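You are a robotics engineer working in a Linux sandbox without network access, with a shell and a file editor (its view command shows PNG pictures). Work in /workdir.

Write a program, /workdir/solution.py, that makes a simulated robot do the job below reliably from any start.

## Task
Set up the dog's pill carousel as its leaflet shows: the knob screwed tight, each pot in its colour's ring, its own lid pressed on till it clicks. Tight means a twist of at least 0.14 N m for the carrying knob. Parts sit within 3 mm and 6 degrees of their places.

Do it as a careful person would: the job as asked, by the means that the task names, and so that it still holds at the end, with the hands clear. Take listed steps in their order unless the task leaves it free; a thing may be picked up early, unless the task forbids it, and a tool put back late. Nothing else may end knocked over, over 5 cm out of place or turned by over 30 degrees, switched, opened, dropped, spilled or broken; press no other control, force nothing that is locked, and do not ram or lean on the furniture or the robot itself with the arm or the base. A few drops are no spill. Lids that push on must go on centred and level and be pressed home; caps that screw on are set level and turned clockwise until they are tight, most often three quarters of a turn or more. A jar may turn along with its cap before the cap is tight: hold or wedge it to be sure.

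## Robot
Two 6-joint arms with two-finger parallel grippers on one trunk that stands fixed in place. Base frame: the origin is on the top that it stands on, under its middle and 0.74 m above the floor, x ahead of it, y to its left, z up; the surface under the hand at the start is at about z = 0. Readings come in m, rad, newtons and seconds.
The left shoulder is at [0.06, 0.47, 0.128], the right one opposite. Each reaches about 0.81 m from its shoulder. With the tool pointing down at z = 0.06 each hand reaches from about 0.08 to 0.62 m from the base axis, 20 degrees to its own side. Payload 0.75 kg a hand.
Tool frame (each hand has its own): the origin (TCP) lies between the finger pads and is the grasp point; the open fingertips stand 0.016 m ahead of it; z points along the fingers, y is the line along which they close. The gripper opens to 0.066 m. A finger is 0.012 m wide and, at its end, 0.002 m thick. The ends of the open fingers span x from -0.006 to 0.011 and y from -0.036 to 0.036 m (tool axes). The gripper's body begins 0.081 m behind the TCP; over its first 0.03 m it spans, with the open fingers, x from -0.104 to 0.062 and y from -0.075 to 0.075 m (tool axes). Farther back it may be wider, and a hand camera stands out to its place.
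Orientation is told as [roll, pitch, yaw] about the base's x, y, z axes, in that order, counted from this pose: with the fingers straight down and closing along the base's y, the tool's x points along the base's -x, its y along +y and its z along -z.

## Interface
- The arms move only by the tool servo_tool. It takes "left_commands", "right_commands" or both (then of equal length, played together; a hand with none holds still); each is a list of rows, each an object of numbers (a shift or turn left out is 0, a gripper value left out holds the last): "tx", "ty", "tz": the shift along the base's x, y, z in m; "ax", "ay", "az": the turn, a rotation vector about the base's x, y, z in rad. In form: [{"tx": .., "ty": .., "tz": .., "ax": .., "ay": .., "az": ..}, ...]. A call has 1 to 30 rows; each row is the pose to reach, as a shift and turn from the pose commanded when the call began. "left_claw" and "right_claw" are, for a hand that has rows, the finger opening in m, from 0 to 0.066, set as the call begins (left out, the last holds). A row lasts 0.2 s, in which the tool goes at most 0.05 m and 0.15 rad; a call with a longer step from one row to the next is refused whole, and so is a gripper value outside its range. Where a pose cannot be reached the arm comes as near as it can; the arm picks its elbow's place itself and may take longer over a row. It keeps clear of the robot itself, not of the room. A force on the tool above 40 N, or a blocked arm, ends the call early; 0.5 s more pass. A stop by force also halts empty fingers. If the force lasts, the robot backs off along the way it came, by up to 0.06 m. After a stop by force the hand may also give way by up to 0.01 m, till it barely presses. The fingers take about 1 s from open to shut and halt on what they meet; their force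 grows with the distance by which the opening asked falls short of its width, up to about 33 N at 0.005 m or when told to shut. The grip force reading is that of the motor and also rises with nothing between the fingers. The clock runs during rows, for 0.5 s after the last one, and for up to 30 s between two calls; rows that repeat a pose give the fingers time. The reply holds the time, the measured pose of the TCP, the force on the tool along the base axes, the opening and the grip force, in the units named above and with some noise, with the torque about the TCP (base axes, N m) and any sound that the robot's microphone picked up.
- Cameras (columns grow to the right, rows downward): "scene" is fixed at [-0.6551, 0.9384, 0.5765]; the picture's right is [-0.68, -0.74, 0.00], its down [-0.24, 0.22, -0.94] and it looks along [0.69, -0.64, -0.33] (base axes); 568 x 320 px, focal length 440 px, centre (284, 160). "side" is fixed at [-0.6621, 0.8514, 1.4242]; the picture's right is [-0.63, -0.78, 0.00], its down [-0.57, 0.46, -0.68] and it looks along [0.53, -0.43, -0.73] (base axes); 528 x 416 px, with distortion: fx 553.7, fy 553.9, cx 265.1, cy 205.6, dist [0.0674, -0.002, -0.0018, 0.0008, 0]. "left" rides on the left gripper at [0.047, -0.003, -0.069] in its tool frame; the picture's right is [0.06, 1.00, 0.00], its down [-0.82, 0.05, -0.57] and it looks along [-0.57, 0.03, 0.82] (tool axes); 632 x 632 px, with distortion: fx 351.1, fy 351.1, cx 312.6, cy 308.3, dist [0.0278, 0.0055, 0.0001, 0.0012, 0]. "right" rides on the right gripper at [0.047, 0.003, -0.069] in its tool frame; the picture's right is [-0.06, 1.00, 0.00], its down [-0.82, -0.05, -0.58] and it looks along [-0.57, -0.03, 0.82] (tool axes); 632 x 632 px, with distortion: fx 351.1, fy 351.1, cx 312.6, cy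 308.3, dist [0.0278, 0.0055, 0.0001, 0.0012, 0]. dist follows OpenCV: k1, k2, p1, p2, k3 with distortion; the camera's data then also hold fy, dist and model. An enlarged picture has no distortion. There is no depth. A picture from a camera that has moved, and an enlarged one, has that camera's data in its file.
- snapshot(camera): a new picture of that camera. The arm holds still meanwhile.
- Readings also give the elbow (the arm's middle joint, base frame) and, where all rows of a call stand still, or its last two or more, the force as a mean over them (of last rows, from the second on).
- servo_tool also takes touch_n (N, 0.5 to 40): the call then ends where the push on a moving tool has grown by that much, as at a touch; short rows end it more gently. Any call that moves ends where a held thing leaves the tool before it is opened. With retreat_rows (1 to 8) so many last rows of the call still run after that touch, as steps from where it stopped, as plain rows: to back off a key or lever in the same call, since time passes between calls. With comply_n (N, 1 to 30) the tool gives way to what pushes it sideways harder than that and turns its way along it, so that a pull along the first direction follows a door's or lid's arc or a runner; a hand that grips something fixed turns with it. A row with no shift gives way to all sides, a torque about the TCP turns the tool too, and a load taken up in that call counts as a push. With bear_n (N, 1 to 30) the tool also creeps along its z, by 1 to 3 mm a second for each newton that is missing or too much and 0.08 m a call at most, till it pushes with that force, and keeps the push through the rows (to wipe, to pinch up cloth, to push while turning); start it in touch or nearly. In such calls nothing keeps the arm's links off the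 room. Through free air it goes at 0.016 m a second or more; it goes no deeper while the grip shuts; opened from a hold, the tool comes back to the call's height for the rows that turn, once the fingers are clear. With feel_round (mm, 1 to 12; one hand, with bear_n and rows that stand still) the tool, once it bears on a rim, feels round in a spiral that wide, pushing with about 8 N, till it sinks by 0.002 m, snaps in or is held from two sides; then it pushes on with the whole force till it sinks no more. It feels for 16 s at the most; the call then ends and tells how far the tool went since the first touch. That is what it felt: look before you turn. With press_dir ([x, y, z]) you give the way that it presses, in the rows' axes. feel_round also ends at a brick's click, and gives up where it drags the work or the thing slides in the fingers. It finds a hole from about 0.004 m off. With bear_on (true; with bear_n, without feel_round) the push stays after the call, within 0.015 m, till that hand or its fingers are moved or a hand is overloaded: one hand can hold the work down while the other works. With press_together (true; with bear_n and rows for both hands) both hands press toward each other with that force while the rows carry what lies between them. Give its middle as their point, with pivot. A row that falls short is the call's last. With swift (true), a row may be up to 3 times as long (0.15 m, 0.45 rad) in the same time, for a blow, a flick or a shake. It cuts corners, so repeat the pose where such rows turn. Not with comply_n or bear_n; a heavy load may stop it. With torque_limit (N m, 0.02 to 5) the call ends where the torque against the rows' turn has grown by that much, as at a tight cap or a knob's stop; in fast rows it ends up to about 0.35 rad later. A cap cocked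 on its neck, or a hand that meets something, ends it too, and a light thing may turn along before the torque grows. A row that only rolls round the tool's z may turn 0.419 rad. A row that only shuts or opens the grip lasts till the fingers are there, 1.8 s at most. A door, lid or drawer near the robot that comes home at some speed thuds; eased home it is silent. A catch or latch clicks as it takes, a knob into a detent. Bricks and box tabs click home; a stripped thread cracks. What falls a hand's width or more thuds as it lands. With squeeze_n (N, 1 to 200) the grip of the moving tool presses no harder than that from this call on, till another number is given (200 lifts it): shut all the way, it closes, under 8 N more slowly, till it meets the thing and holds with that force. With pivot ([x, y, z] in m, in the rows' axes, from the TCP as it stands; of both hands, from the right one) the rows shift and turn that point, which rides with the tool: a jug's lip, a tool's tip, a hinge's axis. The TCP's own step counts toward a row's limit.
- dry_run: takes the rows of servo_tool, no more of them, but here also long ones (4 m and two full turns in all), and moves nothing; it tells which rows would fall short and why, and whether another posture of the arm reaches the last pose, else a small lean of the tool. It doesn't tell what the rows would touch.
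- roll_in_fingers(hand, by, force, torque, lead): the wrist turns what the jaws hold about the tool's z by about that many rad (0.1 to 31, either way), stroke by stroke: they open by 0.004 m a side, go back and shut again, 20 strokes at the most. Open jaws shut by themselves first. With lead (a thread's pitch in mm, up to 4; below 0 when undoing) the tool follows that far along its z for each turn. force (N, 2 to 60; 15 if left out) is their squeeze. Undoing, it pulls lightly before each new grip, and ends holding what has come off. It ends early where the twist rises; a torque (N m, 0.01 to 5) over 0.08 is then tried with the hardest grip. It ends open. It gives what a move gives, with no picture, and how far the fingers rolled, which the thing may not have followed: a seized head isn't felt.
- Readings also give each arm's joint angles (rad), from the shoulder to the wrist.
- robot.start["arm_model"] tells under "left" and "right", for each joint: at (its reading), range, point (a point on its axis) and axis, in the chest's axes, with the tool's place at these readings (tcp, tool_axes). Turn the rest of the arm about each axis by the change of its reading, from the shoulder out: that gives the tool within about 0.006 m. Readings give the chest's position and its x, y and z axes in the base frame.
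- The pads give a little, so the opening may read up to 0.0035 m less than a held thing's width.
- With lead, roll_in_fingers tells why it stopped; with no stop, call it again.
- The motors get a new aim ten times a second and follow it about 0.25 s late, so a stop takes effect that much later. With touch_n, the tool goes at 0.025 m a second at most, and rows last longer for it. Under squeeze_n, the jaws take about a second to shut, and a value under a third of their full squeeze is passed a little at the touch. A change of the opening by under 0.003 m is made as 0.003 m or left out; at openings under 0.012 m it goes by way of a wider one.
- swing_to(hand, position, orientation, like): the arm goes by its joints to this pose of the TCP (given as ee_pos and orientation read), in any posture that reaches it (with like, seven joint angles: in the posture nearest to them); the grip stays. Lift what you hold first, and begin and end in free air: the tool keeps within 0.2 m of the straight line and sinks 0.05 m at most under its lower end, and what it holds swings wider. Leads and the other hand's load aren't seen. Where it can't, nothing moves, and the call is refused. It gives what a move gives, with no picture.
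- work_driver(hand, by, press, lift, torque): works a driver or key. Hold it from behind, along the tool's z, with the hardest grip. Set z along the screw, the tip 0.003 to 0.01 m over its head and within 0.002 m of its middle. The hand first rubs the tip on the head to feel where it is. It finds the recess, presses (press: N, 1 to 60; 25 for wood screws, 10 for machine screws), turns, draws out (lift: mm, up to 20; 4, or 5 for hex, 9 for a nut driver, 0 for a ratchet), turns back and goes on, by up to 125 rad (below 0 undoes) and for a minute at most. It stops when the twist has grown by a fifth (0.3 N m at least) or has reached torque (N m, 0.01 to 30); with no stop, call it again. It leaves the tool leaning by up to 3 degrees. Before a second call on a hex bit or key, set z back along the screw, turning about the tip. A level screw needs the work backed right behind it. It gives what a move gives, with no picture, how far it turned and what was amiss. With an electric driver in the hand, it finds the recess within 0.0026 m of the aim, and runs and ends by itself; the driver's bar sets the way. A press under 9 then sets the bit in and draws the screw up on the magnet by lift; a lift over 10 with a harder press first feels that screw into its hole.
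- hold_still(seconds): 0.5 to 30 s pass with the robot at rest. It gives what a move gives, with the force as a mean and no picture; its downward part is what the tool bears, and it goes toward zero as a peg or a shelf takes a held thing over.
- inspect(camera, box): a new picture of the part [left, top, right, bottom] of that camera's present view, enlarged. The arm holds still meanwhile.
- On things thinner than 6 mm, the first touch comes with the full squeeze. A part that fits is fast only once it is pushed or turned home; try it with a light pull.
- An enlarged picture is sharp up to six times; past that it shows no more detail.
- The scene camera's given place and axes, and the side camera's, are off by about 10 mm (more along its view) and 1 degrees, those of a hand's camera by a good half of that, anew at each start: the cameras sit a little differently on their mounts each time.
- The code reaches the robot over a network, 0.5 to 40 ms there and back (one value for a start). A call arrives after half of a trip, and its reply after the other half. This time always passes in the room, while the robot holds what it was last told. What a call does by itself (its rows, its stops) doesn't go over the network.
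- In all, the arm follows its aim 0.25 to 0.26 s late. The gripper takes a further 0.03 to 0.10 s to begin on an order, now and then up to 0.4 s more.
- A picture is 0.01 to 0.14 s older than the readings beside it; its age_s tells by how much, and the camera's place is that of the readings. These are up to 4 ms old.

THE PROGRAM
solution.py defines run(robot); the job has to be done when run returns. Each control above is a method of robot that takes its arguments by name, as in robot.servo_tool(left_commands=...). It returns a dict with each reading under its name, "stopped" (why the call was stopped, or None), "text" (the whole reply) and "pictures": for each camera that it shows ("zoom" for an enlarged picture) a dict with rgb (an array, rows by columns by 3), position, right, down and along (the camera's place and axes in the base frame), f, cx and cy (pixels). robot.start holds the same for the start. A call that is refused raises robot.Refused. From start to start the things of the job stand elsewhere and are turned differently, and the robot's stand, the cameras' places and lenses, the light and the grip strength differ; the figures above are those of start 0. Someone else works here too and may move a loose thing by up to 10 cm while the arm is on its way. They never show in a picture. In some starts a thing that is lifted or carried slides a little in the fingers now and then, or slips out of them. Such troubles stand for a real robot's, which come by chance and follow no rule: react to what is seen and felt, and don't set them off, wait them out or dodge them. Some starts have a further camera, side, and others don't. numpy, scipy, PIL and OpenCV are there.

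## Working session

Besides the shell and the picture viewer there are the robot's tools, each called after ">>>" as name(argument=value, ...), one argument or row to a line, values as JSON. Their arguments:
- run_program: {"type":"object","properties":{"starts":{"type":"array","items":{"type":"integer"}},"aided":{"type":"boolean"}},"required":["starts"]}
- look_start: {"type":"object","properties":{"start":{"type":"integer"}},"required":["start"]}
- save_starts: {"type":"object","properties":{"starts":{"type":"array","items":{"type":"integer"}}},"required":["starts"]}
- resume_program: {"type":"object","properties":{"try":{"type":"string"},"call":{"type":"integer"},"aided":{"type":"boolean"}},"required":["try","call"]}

Start 0 reads:
clock: 0.0
left_ee_pos: [0.3962, 0.4693, 0.2724]
left_orientation: [0.002, 0.019, 0.001]
left_contact_force: [0.7, 0.1, -0.1]
left_moment: [0.02, -0.02, 0.01]
left_grip_width: 0.066
left_gripper_force: 0.1
left_joint angles: [0.003, -0.056, 0.0, 1.489, -0.002, 1.73, 0.005]
left_elbow: [0.103, 0.4701, 0.431]
right_ee_pos: [0.3001, -0.2913, 0.2798]
right_orientation: [-0.012, 0.016, 0.003]
right_contact_force: [0.6, -0.2, 0.1]
right_moment: [0.03, 0.02, 0.01]
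right_grip_width: 0.066
right_gripper_force: 0.1
right_joint angles: [0.641, -0.175, 0.0, 1.592, 0.0, 1.745, 0.635]
right_elbow: [0.0648, -0.466, 0.4339]
chest position: [-0.0, -0.0, 0.128]
chest axes: [[1.0, 0.0, 0.0], [0.0, 1.0, 0.0], [0.0, 0.0, 1.0]]
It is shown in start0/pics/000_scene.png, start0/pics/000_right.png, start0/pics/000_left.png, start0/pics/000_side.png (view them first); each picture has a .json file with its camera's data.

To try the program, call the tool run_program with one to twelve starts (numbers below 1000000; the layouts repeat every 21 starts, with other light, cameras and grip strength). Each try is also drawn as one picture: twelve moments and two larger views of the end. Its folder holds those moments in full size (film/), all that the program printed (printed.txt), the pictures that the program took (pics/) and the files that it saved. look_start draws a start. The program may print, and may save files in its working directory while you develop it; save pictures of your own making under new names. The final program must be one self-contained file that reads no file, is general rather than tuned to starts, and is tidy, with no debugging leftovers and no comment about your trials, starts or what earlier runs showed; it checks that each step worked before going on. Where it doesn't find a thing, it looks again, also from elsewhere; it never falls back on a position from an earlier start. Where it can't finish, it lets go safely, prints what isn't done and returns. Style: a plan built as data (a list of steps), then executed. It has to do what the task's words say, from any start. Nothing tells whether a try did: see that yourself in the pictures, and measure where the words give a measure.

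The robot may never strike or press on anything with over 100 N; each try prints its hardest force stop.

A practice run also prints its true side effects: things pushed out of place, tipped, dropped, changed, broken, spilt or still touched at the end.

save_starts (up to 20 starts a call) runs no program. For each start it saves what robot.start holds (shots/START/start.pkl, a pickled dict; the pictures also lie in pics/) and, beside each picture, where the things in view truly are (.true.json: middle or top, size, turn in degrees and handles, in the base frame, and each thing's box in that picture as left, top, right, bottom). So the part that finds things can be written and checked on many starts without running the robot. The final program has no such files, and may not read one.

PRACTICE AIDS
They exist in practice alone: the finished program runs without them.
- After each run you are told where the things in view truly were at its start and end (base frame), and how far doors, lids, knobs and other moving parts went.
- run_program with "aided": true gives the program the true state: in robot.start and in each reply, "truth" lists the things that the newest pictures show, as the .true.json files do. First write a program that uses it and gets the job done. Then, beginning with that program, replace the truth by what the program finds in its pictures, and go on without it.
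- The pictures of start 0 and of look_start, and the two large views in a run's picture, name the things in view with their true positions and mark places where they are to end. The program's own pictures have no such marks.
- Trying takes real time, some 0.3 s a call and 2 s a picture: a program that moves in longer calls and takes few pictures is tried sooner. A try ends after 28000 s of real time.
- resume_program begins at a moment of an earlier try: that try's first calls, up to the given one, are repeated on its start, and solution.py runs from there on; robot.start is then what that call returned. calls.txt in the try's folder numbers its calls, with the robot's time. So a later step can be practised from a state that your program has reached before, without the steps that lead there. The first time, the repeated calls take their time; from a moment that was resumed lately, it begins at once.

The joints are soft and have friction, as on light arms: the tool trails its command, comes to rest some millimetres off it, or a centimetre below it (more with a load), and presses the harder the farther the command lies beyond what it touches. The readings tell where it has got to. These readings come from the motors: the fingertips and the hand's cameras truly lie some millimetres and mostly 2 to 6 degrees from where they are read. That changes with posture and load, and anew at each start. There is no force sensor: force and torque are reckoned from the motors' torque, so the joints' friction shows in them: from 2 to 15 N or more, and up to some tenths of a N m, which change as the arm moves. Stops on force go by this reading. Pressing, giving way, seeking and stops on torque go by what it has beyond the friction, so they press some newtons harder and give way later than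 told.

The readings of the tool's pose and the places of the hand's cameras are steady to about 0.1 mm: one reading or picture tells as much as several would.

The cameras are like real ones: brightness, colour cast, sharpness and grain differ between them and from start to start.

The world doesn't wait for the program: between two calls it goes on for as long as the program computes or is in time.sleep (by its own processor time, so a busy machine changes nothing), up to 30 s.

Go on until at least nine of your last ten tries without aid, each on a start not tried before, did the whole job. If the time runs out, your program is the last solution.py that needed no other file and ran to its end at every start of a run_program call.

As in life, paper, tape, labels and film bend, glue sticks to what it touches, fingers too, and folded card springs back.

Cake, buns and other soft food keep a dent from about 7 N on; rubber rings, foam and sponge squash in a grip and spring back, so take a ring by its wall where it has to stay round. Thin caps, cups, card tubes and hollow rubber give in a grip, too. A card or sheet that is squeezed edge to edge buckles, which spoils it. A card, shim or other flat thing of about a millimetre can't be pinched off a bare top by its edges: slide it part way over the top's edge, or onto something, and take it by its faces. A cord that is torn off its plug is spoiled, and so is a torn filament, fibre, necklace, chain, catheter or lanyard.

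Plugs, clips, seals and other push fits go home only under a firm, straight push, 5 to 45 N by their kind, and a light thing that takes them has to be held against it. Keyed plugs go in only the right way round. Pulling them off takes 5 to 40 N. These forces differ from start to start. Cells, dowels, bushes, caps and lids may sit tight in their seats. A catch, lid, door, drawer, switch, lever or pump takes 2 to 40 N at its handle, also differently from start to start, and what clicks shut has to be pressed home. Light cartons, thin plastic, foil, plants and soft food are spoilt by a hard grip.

```bash
cd /workdir; ls -laR . | head -50; cat start0/pics/*.json | head -200; nproc; free -g; python3 -V
```

```text
.:
total 16
drwxr-xr-x  4 agent agent 4096 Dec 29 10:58 .
drwxr-xr-x 22 root  root  4096 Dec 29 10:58 ..
drwxr-xr-x  2 agent agent 4096 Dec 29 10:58 pics
drwxr-xr-x  3 agent agent 4096 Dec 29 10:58 start0

./pics:
total 8
drwxr-xr-x 2 agent agent 4096 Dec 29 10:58 .
drwxr-xr-x 4 agent agent 4096 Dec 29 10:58 ..

./start0:
total 12
drwxr-xr-x 3 agent agent 4096 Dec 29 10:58 .
drwxr-xr-x 4 agent agent 4096 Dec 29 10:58 ..
drwxr-xr-x 2 agent agent 4096 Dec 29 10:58 pics

./start0/pics:
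total 1624
drwxr-xr-x 2 agent agent   4096 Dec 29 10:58 .
drwxr-xr-x 3 agent agent   4096 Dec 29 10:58 ..
-rw-r--r-- 1 agent agent    274 Jan  1  1970 000_left.json
-rw-r--r-- 1 agent agent 385598 Jan  1  1970 000_left.png
-rw-r--r-- 1 agent agent    277 Jan  1  1970 000_right.json
-rw-r--r-- 1 agent agent 546802 Jan  1  1970 000_right.png
-rw-r--r-- 1 agent agent    200 Jan  1  1970 000_scene.json
-rw-r--r-- 1 agent agent 347914 Jan  1  1970 000_scene.png
-rw-r--r-- 1 agent agent    276 Jan  1  1970 000_side.json
-rw-r--r-- 1 agent agent 349406 Jan  1  1970 000_side.png
{"position": [0.3504, 0.4657, 0.3418], "right": [-0.0628, 0.998, 0.0032], "down": [0.8283, 0.0504, 0.5581], "along": [0.5568, 0.0377, -0.8297], "f": 351.1, "cx": 312.6, "cy": 308.3, "fy": 351.1, "dist": [0.0278, 0.0055, 0.0001, 0.0012, 0], "model": "radial", "age_s": 0.041}{"position": [0.2531, -0.2877, 0.3491], "right": [0.0548, 0.9984, -0.0124], "down": [0.8264, -0.0384, 0.5619], "along": [0.5605, -0.041, -0.8271], "f": 351.1, "cx": 312.6, "cy": 308.3, "fy": 351.1, "dist": [0.0278, 0.0055, 0.0001, 0.0012, 0], "model": "radial", "age_s": 0.026}{"position": [-0.6551, 0.9384, 0.5765], "right": [-0.6778, -0.7353, 0.0], "down": [-0.2433, 0.2243, -0.9437], "along": [0.6939, -0.6396, -0.3309], "f": 439.6, "cx": 284.0, "cy": 160.0, "age_s": 0.044}{"position": [-0.6621, 0.8514, 1.4242], "right": [-0.6257, -0.78, 0.0], "down": [-0.5715, 0.4585, -0.6806], "along": [0.5309, -0.4259, -0.7327], "f": 553.7, "cx": 265.1, "cy": 205.6, "fy": 553.9, "dist": [0.0674, -0.002, -0.0018, 0.0008, 0], "model": "radial", "age_s": 0.028}2
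               total        used        free      shared  buff/cache   available
Mem:               3           0           3           0           0           3
Swap:              0           0           0
Python 3.13.15
```

View /workdir/start0/pics/000_scene.png

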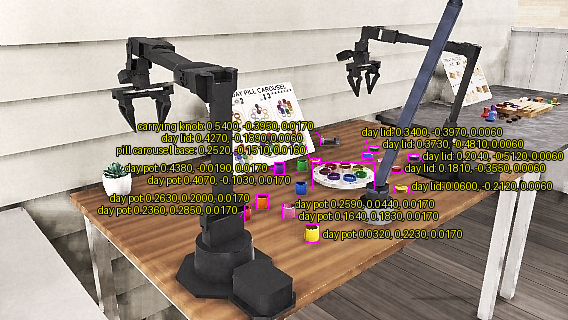

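View /workdir/start0/pics/000_right.png

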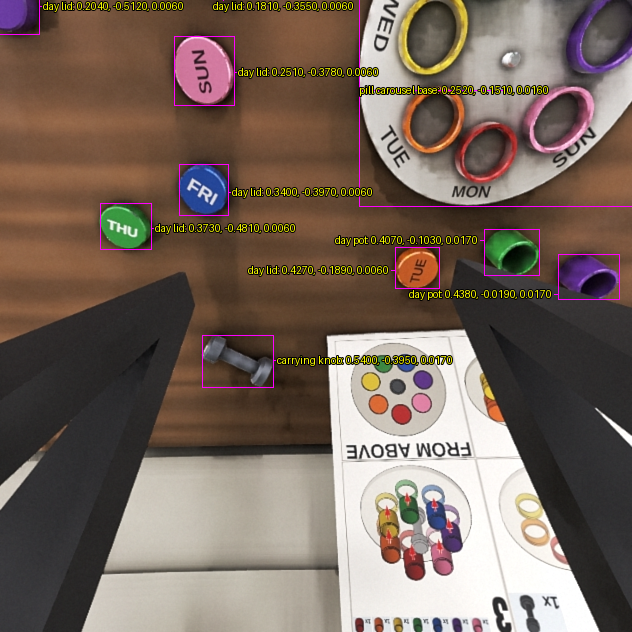

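View /workdir/start0/pics/000_left.png

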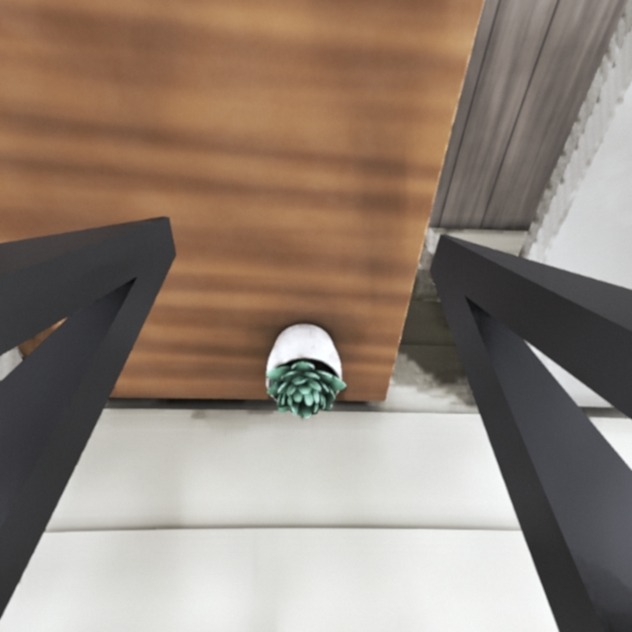

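View /workdir/start0/pics/000_side.png

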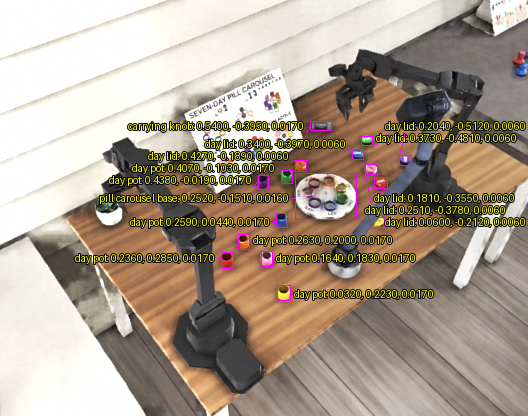

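>>> save_starts(
  starts=[0,1,2,3,4,5,6,7,8,9,10,11,12,13,14,15,16,17,18,19],
)

```text
shots/0: start.pkl, pics/000_scene.true.json, pics/000_right.true.json, pics/000_left.true.json, pics/000_side.true.json
shots/1: start.pkl, pics/000_scene.true.json, pics/000_right.true.json, pics/000_left.true.json, pics/000_side.true.json
shots/2: start.pkl, pics/000_scene.true.json, pics/000_right.true.json, pics/000_left.true.json, pics/000_side.true.json
shots/3: start.pkl, pics/000_scene.true.json, pics/000_right.true.json, pics/000_left.true.json, pics/000_side.true.json
shots/4: start.pkl, pics/000_scene.true.json, pics/000_right.true.json, pics/000_left.true.json, pics/000_side.true.json
shots/5: start.pkl, pics/000_scene.true.json, pics/000_right.true.json, pics/000_left.true.json, pics/000_side.true.json
shots/6: start.pkl, pics/000_scene.true.json, pics/000_right.true.json, pics/000_left.true.json, pics/000_side.true.json
shots/7: start.pkl, pics/000_scene.true.json, pics/000_right.true.json, pics/000_left.true.json, pics/000_side.true.json
shots/8: start.pkl, pics/000_scene.true.json, pics/000_right.true.json, pics/000_left.true.json, pics/000_side.true.json
shots/9: start.pkl, pics/000_scene.true.json, pics/000_right.true.json, pics/000_left.true.json, pics/000_side.true.json
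shots/10: start.pkl, pics/000_scene.true.json, pics/000_right.true.json, pics/000_left.true.json, pics/000_side.true.json
shots/11: start.pkl, pics/000_scene.true.json, pics/000_right.true.json, pics/000_left.true.json, pics/000_side.true.json
shots/12: start.pkl, pics/000_scene.true.json, pics/000_right.true.json, pics/000_left.true.json, pics/000_side.true.json
shots/13: start.pkl, pics/000_scene.true.json, pics/000_right.true.json, pics/000_left.true.json, pics/000_side.true.json
shots/14: start.pkl, pics/000_scene.true.json, pics/000_right.true.json, pics/000_left.true.json, pics/000_side.true.json
shots/15: start.pkl, pics/000_scene.true.json, pics/000_right.true.json, pics/000_left.true.json, pics/000_side.true.json
shots/16: start.pkl, pics/000_scene.true.json, pics/000_right.true.json, pics/000_left.true.json, pics/000_side.true.json
shots/17: start.pkl, pics/000_scene.true.json, pics/000_right.true.json, pics/000_left.true.json, pics/000_side.true.json
shots/18: start.pkl, pics/000_scene.true.json, pics/000_right.true.json, pics/000_left.true.json, pics/000_side.true.json
shots/19: start.pkl, pics/000_scene.true.json, pics/000_right.true.json, pics/000_left.true.json, pics/000_side.true.json
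```

```bash
cd /workdir; ls -R shots | head -40; cat shots/0/pics/000_side.true.json; python3 -c "
import pickle
d=pickle.load(open('shots/0/start.pkl','rb'))
for k,v in d.items():
    if k=='pictures':
        for c,p in v.items(): print(c,{a:(b if a!='rgb' else b.shape) for a,b in p.items()})
    else: print(k,repr(v))
"; pip list 2>/dev/null
```

```text
shots:
0
1
10
11
12
13
14
15
16
17
18
19
2
3
4
5
6
7
8
9

shots/0:
pics
start.pkl

shots/0/pics:
000_left.json
000_left.png
000_left.true.json
000_right.json
000_right.png
000_right.true.json
000_scene.json
000_scene.png
000_scene.true.json
000_side.json
000_side.png
000_side.true.json

{"time_s": 0.0, "things": [{"name": "pill carousel base", "centre": [0.252, -0.151, 0.016], "size": [0.212, 0.212, 0.032], "yaw": -93.0, "tilt": 0, "foot_top_z": [0.0, 0.032], "box": [295, 173, 356, 219]}, {"name": "day pot", "centre": [0.236, 0.285, 0.017], "size": [0.036, 0.036, 0.034], "yaw": 14.0, "tilt": 0, "foot_top_z": [0.0, 0.034], "box": [221, 252, 233, 268]}, {"name": "day pot", "centre": [0.263, 0.2, 0.017], "size": [0.036, 0.036, 0.034], "yaw": -167.0, "tilt": 0, "foot_top_z": [0.0, 0.034], "box": [238, 234, 249, 249]}, {"name": "day pot", "centre": [0.032, 0.223, 0.017], "size": [0.036, 0.036, 0.034], "yaw": 60.0, "tilt": 0, "foot_top_z": [0.0, 0.034], "box": [277, 285, 290, 300]}, {"name": "day pot", "centre": [0.407, -0.103, 0.017], "size": [0.036, 0.036, 0.034], "yaw": -164.0, "tilt": 0, "foot_top_z": [0.0, 0.034], "box": [281, 170, 292, 183]}, {"name": "day pot", "centre": [0.259, 0.044, 0.017], "size": [0.036, 0.036, 0.034], "yaw": 150.0, "tilt": 0, "foot_top_z": [0.0, 0.034], "box": [276, 213, 287, 227]}, {"name": "day pot", "centre": [0.438, -0.019, 0.017], "size": [0.036, 0.036, 0.034], "yaw": -23.0, "tilt": 0, "foot_top_z":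 [0.0, 0.034], "box": [258, 175, 268, 189]}, {"name": "day pot", "centre": [0.164, 0.183, 0.017], "size": [0.036, 0.036, 0.034], "yaw": 11.0, "tilt": 0, "foot_top_z": [0.0, 0.034], "box": [261, 251, 272, 266]}, {"name": "day lid", "centre": [0.181, -0.355, 0.006], "size": [0.042, 0.042, 0.012], "yaw": 73.0, "tilt": 0, "foot_top_z": [0.0, 0.013], "box": [374, 177, 387, 188]}, {"name": "day lid", "centre": [0.427, -0.189, 0.006], "size": [0.042, 0.042, 0.012], "yaw": 170.0, "tilt": 0, "foot_top_z": [0.0, 0.013], "box": [295, 160, 306, 171]}, {"name": "day lid", "centre": [0.06, -0.212, 0.006], "size": [0.042, 0.042, 0.012], "yaw": -166.0, "tilt": 0, "foot_top_z": [0.0, 0.013], "box": [373, 217, 384, 227]}, {"name": "day lid", "centre": [0.373, -0.481, 0.006], "size": [0.042, 0.042, 0.012], "yaw": 68.0, "tilt": 0, "foot_top_z": [0.0, 0.013], "box": [361, 136, 372, 145]}, {"name": "day lid", "centre": [0.34, -0.397, 0.006], "size": [0.042, 0.042, 0.012], "yaw": 53.0, "tilt": 0, "foot_top_z": [0.0, 0.013], "box": [352, 149, 363, 159]}, {"name": "day lid", "centre": [0.204, -0.512, 0.006], "size": [0.042, 0.042, 0.012], "yaw": -53.0, "tilt": 0, "foot_top_z": [0.0, 0.013], "box": [399, 155, 411, 165]}, {"name": "day lid", "centre": [0.251, -0.378, 0.006], "size": [0.042, 0.042, 0.012], "yaw": -178.0, "tilt": 0, "foot_top_z": [0.0, 0.013], "box": [365, 164, 377, 174]}, {"name": "carrying knob", "centre": [0.54, -0.395, 0.017], "size": [0.036, 0.036, 0.079], "yaw": -124.0, "tilt": 92, "foot_top_z": [-0.002, 0.036], "box": [310, 121, 331, 130]}]}stopped None
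text 'clock: 0.0\nleft_ee_pos: [0.3962, 0.4693, 0.2724]\nleft_orientation: [0.002, 0.019, 0.001]\nleft_contact_force: [0.7, 0.1, -0.1]\nleft_moment: [0.02, -0.02, 0.01]\nleft_grip_width: 0.066\nleft_gripper_force: 0.1\nleft_joint angles: [0.003, -0.056, 0.0, 1.489, -0.002, 1.73, 0.005]\nleft_elbow: [0.103, 0.4701, 0.431]\nright_ee_pos: [0.3001, -0.2913, 0.2798]\nright_orientation: [-0.012, 0.016, 0.003]\nright_contact_force: [0.6, -0.2, 0.1]\nright_moment: [0.03, 0.02, 0.01]\nright_grip_width: 0.066\nright_gripper_force: 0.1\nright_joint angles: [0.641, -0.175, 0.0, 1.592, 0.0, 1.745, 0.635]\nright_elbow: [0.0648, -0.466, 0.4339]\nchest position: [-0.0, -0.0, 0.128]\nchest axes: [[1.0, 0.0, 0.0], [0.0, 1.0, 0.0], [0.0, 0.0, 1.0]]'
clock 0.0
left_ee_pos [0.3962, 0.4693, 0.2724]
left_orientation [0.002, 0.019, 0.001]
left_contact_force [0.7, 0.1, -0.1]
left_moment [0.02, -0.02, 0.01]
left_grip_width 0.066
left_gripper_force 0.1
left_joint angles [0.003, -0.056, 0.0, 1.489, -0.002, 1.73, 0.005]
left_elbow [0.103, 0.4701, 0.431]
right_ee_pos [0.3001, -0.2913, 0.2798]
right_orientation [-0.012, 0.016, 0.003]
right_contact_force [0.6, -0.2, 0.1]
right_moment [0.03, 0.02, 0.01]
right_grip_width 0.066
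right_gripper_force 0.1
right_joint angles [0.641, -0.175, 0.0, 1.592, 0.0, 1.745, 0.635]
right_elbow [0.0648, -0.466, 0.4339]
chest position [-0.0, -0.0, 0.128]
chest axes [[1.0, 0.0, 0.0], [0.0, 1.0, 0.0], [0.0, 0.0, 1.0]]
scene {'position': array([-0.6551,  0.9384,  0.5765]), 'right': array([-0.6778, -0.7353,  0.    ]), 'down': array([-0.2433,  0.2243, -0.9437]), 'along': array([ 0.6939, -0.6396, -0.3309]), 'f': 439.6, 'cx': 284.0, 'cy': 160.0, 'age_s': 0.044, 'rgb': (320, 568, 3)}
right {'position': array([ 0.2531, -0.2877,  0.3491]), 'right': array([ 0.0548,  0.9984, -0.0124]), 'down': array([ 0.8264, -0.0384,  0.5619]), 'along': array([ 0.5605, -0.041 , -0.8271]), 'f': 351.1, 'cx': 312.6, 'cy': 308.3, 'fy': 351.1, 'dist': array([0.0278, 0.0055, 0.0001, 0.0012, 0.    ]), 'model': 'radial', 'age_s': 0.026, 'rgb': (632, 632, 3)}
left {'position': array([0.3504, 0.4657, 0.3418]), 'right': array([-0.0628,  0.998 ,  0.0032]), 'down': array([0.8283, 0.0504, 0.5581]), 'along': array([ 0.5568,  0.0377, -0.8297]), 'f': 351.1, 'cx': 312.6, 'cy': 308.3, 'fy': 351.1, 'dist': array([0.0278, 0.0055, 0.0001, 0.0012, 0.    ]), 'model': 'radial', 'age_s': 0.041, 'rgb': (632, 632, 3)}
side {'position': array([-0.6621,  0.8514,  1.4242]), 'right': array([-0.6257, -0.78  ,  0.    ]), 'down': array([-0.5715,  0.4585, -0.6806]), 'along': array([ 0.5309, -0.4259, -0.7327]), 'f': 553.7, 'cx': 265.1, 'cy': 205.6, 'fy': 553.9, 'dist': array([ 0.0674, -0.002 , -0.0018,  0.0008,  0.    ]), 'model': 'radial', 'age_s': 0.028, 'rgb': (416, 528, 3)}
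arm_model {'left': {'at': [0.00349, -0.05568, 0.0, 1.48859, -0.00192, 1.72892, 0.00454], 'range': [[-3.05433, 3.05433], [-1.81514, 1.22173], [0.0, 0.0], [0.03491, 3.10669], [-3.05433, 3.05433], [-1.8326, 2.19911], [-3.05433, 3.05433]], 'point': [[0.06, 0.47, -0.048], [0.06, 0.47, 0.0], [0.06, 0.47, 0.0], [0.1028, 0.4699, 0.3029], [0.3009, 0.4692, 0.3303], [0.3999, 0.4688, 0.3441], [0.3978, 0.469, 0.2394]], 'axis': [[0.0, 0.0, -1.0], [0.0035, 1.0, 0.0], [0.0, 0.0, 0.0], [0.0035, 1.0, 0.0], [-0.9905, 0.0034, -0.1373], [0.0032, 1.0, 0.0019], [0.0203, -0.002, 0.9998]], 'slides': [False, False, False, False, False, False, False], 'tcp': [0.396, 0.4692, 0.1444], 'tool_axes': [[-0.9998, -0.0021, 0.0195], [-0.0021, 1.0, 0.002], [-0.0195, 0.002, -0.9998]]}, 'right': {'at': [0.63966, -0.17401, 0.0, 1.59122, 0.00035, 1.74446, 0.63495], 'range': [[-3.05433, 3.05433], [-1.81514, 1.22173], [0.0, 0.0], [0.03491, 3.10669], [-3.05433, 3.05433], [-1.8326, 2.19911], [-3.05433, 3.05433]], 'point': [[0.06, -0.47, -0.048], [0.06, -0.47, 0.0], [0.06, -0.47, 0.0], [0.0654, -0.466, 0.3058], [0.2239, -0.348, 0.3364], [0.3032, -0.289, 0.3518], [0.3015, -0.2903, 0.247]], 'axis': [[0.0, 0.0, 1.0], [-0.5969, 0.8023, 0.0], [0.0, 0.0, 0.0], [-0.5969, 0.8023, 0.0], [0.7928, 0.5899, 0.1531], [-0.597, 0.8023, 0.0004], [-0.0162, -0.0116, -0.9998]], 'slides': [False, False, False, False, False, False, False], 'tcp': [0.3, -0.2914, 0.152], 'tool_axes': [[-0.9999, -0.0039, 0.0155], [-0.0041, 0.9999, -0.0116], [-0.0154, -0.0116, -0.9998]]}}
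```

>>> save_starts(
  starts=[20,21,22,23,24,25,26,27,28,29,30,31,32,33,34,35,36,37,38,39],
)

```text
shots/20: start.pkl, pics/000_scene.true.json, pics/000_right.true.json, pics/000_left.true.json, pics/000_side.true.json
shots/21: start.pkl, pics/000_scene.true.json, pics/000_right.true.json, pics/000_left.true.json, pics/000_side.true.json
shots/22: start.pkl, pics/000_scene.true.json, pics/000_right.true.json, pics/000_left.true.json, pics/000_side.true.json
shots/23: start.pkl, pics/000_scene.true.json, pics/000_right.true.json, pics/000_left.true.json, pics/000_side.true.json
shots/24: start.pkl, pics/000_scene.true.json, pics/000_right.true.json, pics/000_left.true.json, pics/000_side.true.json
shots/25: start.pkl, pics/000_scene.true.json, pics/000_right.true.json, pics/000_left.true.json, pics/000_side.true.json
shots/26: start.pkl, pics/000_scene.true.json, pics/000_right.true.json, pics/000_left.true.json, pics/000_side.true.json
shots/27: start.pkl, pics/000_scene.true.json, pics/000_right.true.json, pics/000_left.true.json, pics/000_side.true.json
shots/28: start.pkl, pics/000_scene.true.json, pics/000_right.true.json, pics/000_left.true.json, pics/000_side.true.json
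shots/29: start.pkl, pics/000_scene.true.json, pics/000_right.true.json, pics/000_left.true.json, pics/000_side.true.json
shots/30: start.pkl, pics/000_scene.true.json, pics/000_right.true.json, pics/000_left.true.json, pics/000_side.true.json
shots/31: start.pkl, pics/000_scene.true.json, pics/000_right.true.json, pics/000_left.true.json, pics/000_side.true.json
shots/32: start.pkl, pics/000_scene.true.json, pics/000_right.true.json, pics/000_left.true.json, pics/000_side.true.json
shots/33: start.pkl, pics/000_scene.true.json, pics/000_right.true.json, pics/000_left.true.json, pics/000_side.true.json
shots/34: start.pkl, pics/000_scene.true.json, pics/000_right.true.json, pics/000_left.true.json, pics/000_side.true.json
shots/35: start.pkl, pics/000_scene.true.json, pics/000_right.true.json, pics/000_left.true.json, pics/000_side.true.json
shots/36: start.pkl, pics/000_scene.true.json, pics/000_right.true.json, pics/000_left.true.json, pics/000_side.true.json
shots/37: start.pkl, pics/000_scene.true.json, pics/000_right.true.json, pics/000_left.true.json, pics/000_side.true.json
shots/38: start.pkl, pics/000_scene.true.json, pics/000_right.true.json, pics/000_left.true.json, pics/000_side.true.json
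shots/39: start.pkl, pics/000_scene.true.json, pics/000_right.true.json, pics/000_left.true.json, pics/000_side.true.json
```

```bash
cd /workdir; mkdir -p dev; cat > dev/layouts.py <<'E'
import json,pickle,glob,numpy as np,cv2
tiles=[]
for s in range(21):
    d=pickle.load(open(f'shots/{s}/start.pkl','rb'))
    th={}
    for f in glob.glob(f'shots/{s}/pics/*.true.json'):
        for t in json.load(open(f))['things']:
            th[(t['name'],tuple(t['centre']))]=t
    im=np.full((330,520,3),255,np.uint8)
    def P(x,y): return (int(260-y*370),int(290-x*370))
    for sy in(.47,-.47): cv2.circle(im,P(.06,sy),22,(0,0,0),2); cv2.circle(im,P(.06,sy),int(.6*370),(200,200,200),1)
    for t in th.values():
        c={'pill carousel base':(120,120,120),'day pot':(0,0,255),'day lid':(255,0,0),'carrying knob':(0,160,0)}.get(t['name'],(0,200,200))
        cv2.circle(im,P(*t['centre'][:2]),int(t['size'][0]*185),c,2 )
    cv2.putText(im,str(s),(5,20),0,.7,(0,0,0),2)
    cv2.rectangle(im,(0,0),(519,329),(0,0,0),1)
    tiles.append(im)
    print(s,list(d['pictures']),len(th),d['left_ee_pos'],d['right_ee_pos'],[ (t['name'][:9],t['centre'],t['size'],t['yaw'],t['tilt']) for t in th.values() if t['name'] not in('day pot','day lid')], set((t['name'],tuple(t['size']),t['tilt']) for t in th.values() if t['name'] in('day pot','day lid')))
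tiles+= [np.full((330,520,3),255,np.uint8)]*3
cv2.imwrite('dev/layouts.png',np.vstack([np.hstack(tiles[i*4:i*4+4]) for i in range(6)]))
E
python3 dev/layouts.py; python3 -m pip list 2>/dev/null; python3 -c "import cv2,scipy,numpy;print(cv2.__version__,scipy.__version__,numpy.__version__)"
```

```text
0 ['scene', 'right', 'left', 'side'] 16 [0.3962, 0.4693, 0.2724] [0.3001, -0.2913, 0.2798] [('pill caro', [0.252, -0.151, 0.016], [0.212, 0.212, 0.032], -93.0, 0), ('carrying ', [0.54, -0.395, 0.017], [0.036, 0.036, 0.079], -124.0, 92)] {('day lid', (0.042, 0.042, 0.012), 0), ('day pot', (0.036, 0.036, 0.034), 0)}
1 ['scene', 'right', 'left', 'side'] 16 [0.2875, -0.0033, 0.2135] [0.2693, -0.399, 0.2808] [('pill caro', [0.235, -0.142, 0.016], [0.212, 0.212, 0.032], 104.0, 0), ('carrying ', [0.214, -0.328, 0.017], [0.036, 0.036, 0.079], -52.0, 92)] {('day lid', (0.042, 0.042, 0.012), 0), ('day pot', (0.036, 0.036, 0.034), 0)}
2 ['scene', 'right', 'left', 'side'] 16 [0.3953, 0.4707, 0.2489] [0.3218, -0.3454, 0.2561] [('pill caro', [0.318, -0.156, 0.016], [0.212, 0.212, 0.032], 89.0, 0), ('carrying ', [0.203, -0.437, 0.017], [0.036, 0.036, 0.079], -95.0, 92)] {('day lid', (0.042, 0.042, 0.012), 0), ('day pot', (0.036, 0.036, 0.034), 0)}
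3 ['scene', 'right', 'left', 'side'] 16 [0.287, 0.0173, 0.2129] [0.3357, -0.25, 0.2608] [('pill caro', [0.328, -0.071, 0.016], [0.212, 0.212, 0.032], -88.0, 0), ('carrying ', [0.216, -0.526, 0.017], [0.036, 0.036, 0.079], 129.0, 92)] {('day lid', (0.042, 0.042, 0.012), 0), ('day pot', (0.036, 0.036, 0.034), 0)}
4 ['scene', 'right', 'left', 'side'] 16 [0.3498, 0.0422, 0.2136] [0.3203, -0.3473, 0.2383] [('pill caro', [0.338, -0.072, 0.016], [0.212, 0.212, 0.032], 93.0, 0), ('carrying ', [0.311, -0.283, 0.017], [0.036, 0.036, 0.079], 56.0, 92)] {('day lid', (0.042, 0.042, 0.012), 0), ('day pot', (0.036, 0.036, 0.034), 0)}
5 ['scene', 'right', 'left', 'side'] 16 [0.3409, 0.0895, 0.213] [0.3178, -0.1536, 0.2468] [('pill caro', [0.334, 0.019, 0.016], [0.212, 0.212, 0.032], -90.0, 0), ('carrying ', [0.512, -0.362, 0.017], [0.036, 0.036, 0.079], -168.0, 92)] {('day lid', (0.042, 0.042, 0.012), 0), ('day pot', (0.036, 0.036, 0.034), 0)}
6 ['scene', 'right', 'left', 'side'] 16 [0.3331, 0.1191, 0.2495] [0.2895, -0.2031, 0.2741] [('pill caro', [0.323, -0.066, 0.016], [0.212, 0.212, 0.032], -91.0, 0), ('carrying ', [0.142, -0.171, 0.017], [0.036, 0.036, 0.079], -75.0, 92)] {('day lid', (0.042, 0.042, 0.012), 0), ('day pot', (0.036, 0.036, 0.034), 0)}
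7 ['scene', 'right', 'left', 'side'] 16 [0.2878, -0.0056, 0.2124] [0.3331, -0.3512, 0.319] [('pill caro', [0.253, -0.05, 0.016], [0.212, 0.212, 0.032], -99.0, 0), ('carrying ', [0.427, -0.331, 0.017], [0.036, 0.036, 0.079], 151.0, 92)] {('day lid', (0.042, 0.042, 0.012), 0), ('day pot', (0.036, 0.036, 0.034), 0)}
8 ['scene', 'right', 'left', 'side'] 16 [0.2873, -0.0011, 0.2128] [0.2792, -0.3125, 0.33] [('pill caro', [0.225, -0.07, 0.016], [0.212, 0.212, 0.032], -90.0, 0), ('carrying ', [0.232, -0.437, 0.017], [0.036, 0.036, 0.079], 7.0, 92)] {('day lid', (0.042, 0.042, 0.012), 0), ('day pot', (0.036, 0.036, 0.034), 0)}
9 ['scene', 'right', 'left', 'side'] 16 [0.3434, 0.0778, 0.2141] [0.2907, -0.2013, 0.2931] [('pill caro', [0.363, 0.016, 0.016], [0.212, 0.212, 0.032], -5.0, 0), ('carrying ', [0.452, -0.295, 0.017], [0.036, 0.036, 0.079], -80.0, 92)] {('day lid', (0.042, 0.042, 0.012), 0), ('day pot', (0.036, 0.036, 0.034), 0)}
10 ['scene', 'right', 'left', 'side'] 16 [0.2873, -0.0061, 0.2124] [0.3366, -0.3378, 0.2967] [('pill caro', [0.221, -0.055, 0.016], [0.212, 0.212, 0.032], -104.0, 0), ('carrying ', [0.443, -0.348, 0.017], [0.036, 0.036, 0.079], -137.0, 92)] {('day lid', (0.042, 0.042, 0.012), 0), ('day pot', (0.036, 0.036, 0.034), 0)}
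11 ['scene', 'right', 'left', 'side'] 16 [0.2877, 0.0052, 0.2139] [0.3185, -0.3174, 0.2377] [('pill caro', [0.221, -0.077, 0.016], [0.212, 0.212, 0.032], 50.0, 0), ('carrying ', [0.452, -0.535, 0.017], [0.036, 0.036, 0.079], -50.0, 92)] {('day lid', (0.042, 0.042, 0.012), 0), ('day pot', (0.036, 0.036, 0.034), 0)}
12 ['scene', 'right', 'left', 'side'] 16 [0.3304, 0.1225, 0.214] [0.3107, -0.167, 0.2406] [('pill caro', [0.283, -0.072, 0.016], [0.212, 0.212, 0.032], -92.0, 0), ('carrying ', [0.271, -0.43, 0.017], [0.036, 0.036, 0.079], -43.0, 92)] {('day lid', (0.042, 0.042, 0.012), 0), ('day pot', (0.036, 0.036, 0.034), 0)}
13 ['scene', 'right', 'left', 'side'] 16 [0.3945, 0.4707, 0.2018] [0.281, -0.3112, 0.3145] [('pill caro', [0.2, -0.12, 0.016], [0.212, 0.212, 0.032], -91.0, 0), ('carrying ', [0.214, -0.444, 0.017], [0.036, 0.036, 0.079], -114.0, 92)] {('day lid', (0.042, 0.042, 0.012), 0), ('day pot', (0.036, 0.036, 0.034), 0)}
14 ['scene', 'right', 'left', 'side'] 16 [0.2875, -0.0019, 0.2131] [0.3352, -0.402, 0.2739] [('pill caro', [0.182, -0.095, 0.016], [0.212, 0.212, 0.032], -98.0, 0), ('carrying ', [0.33, -0.316, 0.017], [0.036, 0.036, 0.079], -148.0, 92)] {('day lid', (0.042, 0.042, 0.012), 0), ('day pot', (0.036, 0.036, 0.034), 0)}
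15 ['scene', 'right', 'left', 'side'] 16 [0.339, 0.0957, 0.2135] [0.2958, -0.1939, 0.2689] [('pill caro', [0.341, -0.046, 0.016], [0.212, 0.212, 0.032], -90.0, 0), ('carrying ', [0.415, -0.213, 0.017], [0.036, 0.036, 0.079], 148.0, 92)] {('day lid', (0.042, 0.042, 0.012), 0), ('day pot', (0.036, 0.036, 0.034), 0)}
16 ['scene', 'right', 'left', 'side'] 16 [0.3488, 0.0526, 0.2138] [0.3948, -0.4715, 0.2083] [('pill caro', [0.378, -0.073, 0.016], [0.212, 0.212, 0.032], 102.0, 0), ('carrying ', [0.198, -0.398, 0.016], [0.036, 0.036, 0.079], 94.0, 92)] {('day lid', (0.042, 0.042, 0.012), 0), ('day pot', (0.036, 0.036, 0.034), 0)}
17 ['scene', 'right', 'left', 'side'] 16 [0.3475, 0.0552, 0.2123] [0.3027, -0.2889, 0.3276] [('pill caro', [0.252, -0.083, 0.016], [0.212, 0.212, 0.032], -84.0, 0), ('carrying ', [0.344, -0.276, 0.017], [0.036, 0.036, 0.079], 138.0, 92)] {('day lid', (0.042, 0.042, 0.012), 0), ('day pot', (0.036, 0.036, 0.034), 0)}
18 ['scene', 'right', 'left', 'side'] 16 [0.3494, 0.0458, 0.2139] [0.3726, -0.3117, 0.2625] [('pill caro', [0.443, -0.054, 0.016], [0.212, 0.212, 0.032], 91.0, 0), ('carrying ', [0.496, -0.235, 0.017], [0.036, 0.036, 0.079], 149.0, 92)] {('day lid', (0.042, 0.042, 0.012), 0), ('day pot', (0.036, 0.036, 0.034), 0)}
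19 ['scene', 'right', 'left', 'side'] 16 [0.328, 0.1289, 0.2141] [0.3071, -0.1737, 0.2788] [('pill caro', [0.174, -0.022, 0.016], [0.212, 0.212, 0.032], -87.0, 0), ('carrying ', [0.371, -0.361, 0.017], [0.036, 0.036, 0.079], 52.0, 92)] {('day lid', (0.042, 0.042, 0.012), 0), ('day pot', (0.036, 0.036, 0.034), 0)}
20 ['scene', 'right', 'left', 'side'] 16 [0.3465, 0.0651, 0.2143] [0.3479, -0.2312, 0.2555] [('pill caro', [0.43, -0.061, 0.016], [0.212, 0.212, 0.032], -78.0, 0), ('carrying ', [0.354, -0.494, 0.017], [0.036, 0.036, 0.079], -40.0, 92)] {('day lid', (0.042, 0.042, 0.012), 0), ('day pot', (0.036, 0.036, 0.034), 0)}
4.12.0 1.16.1 2.3.5
```

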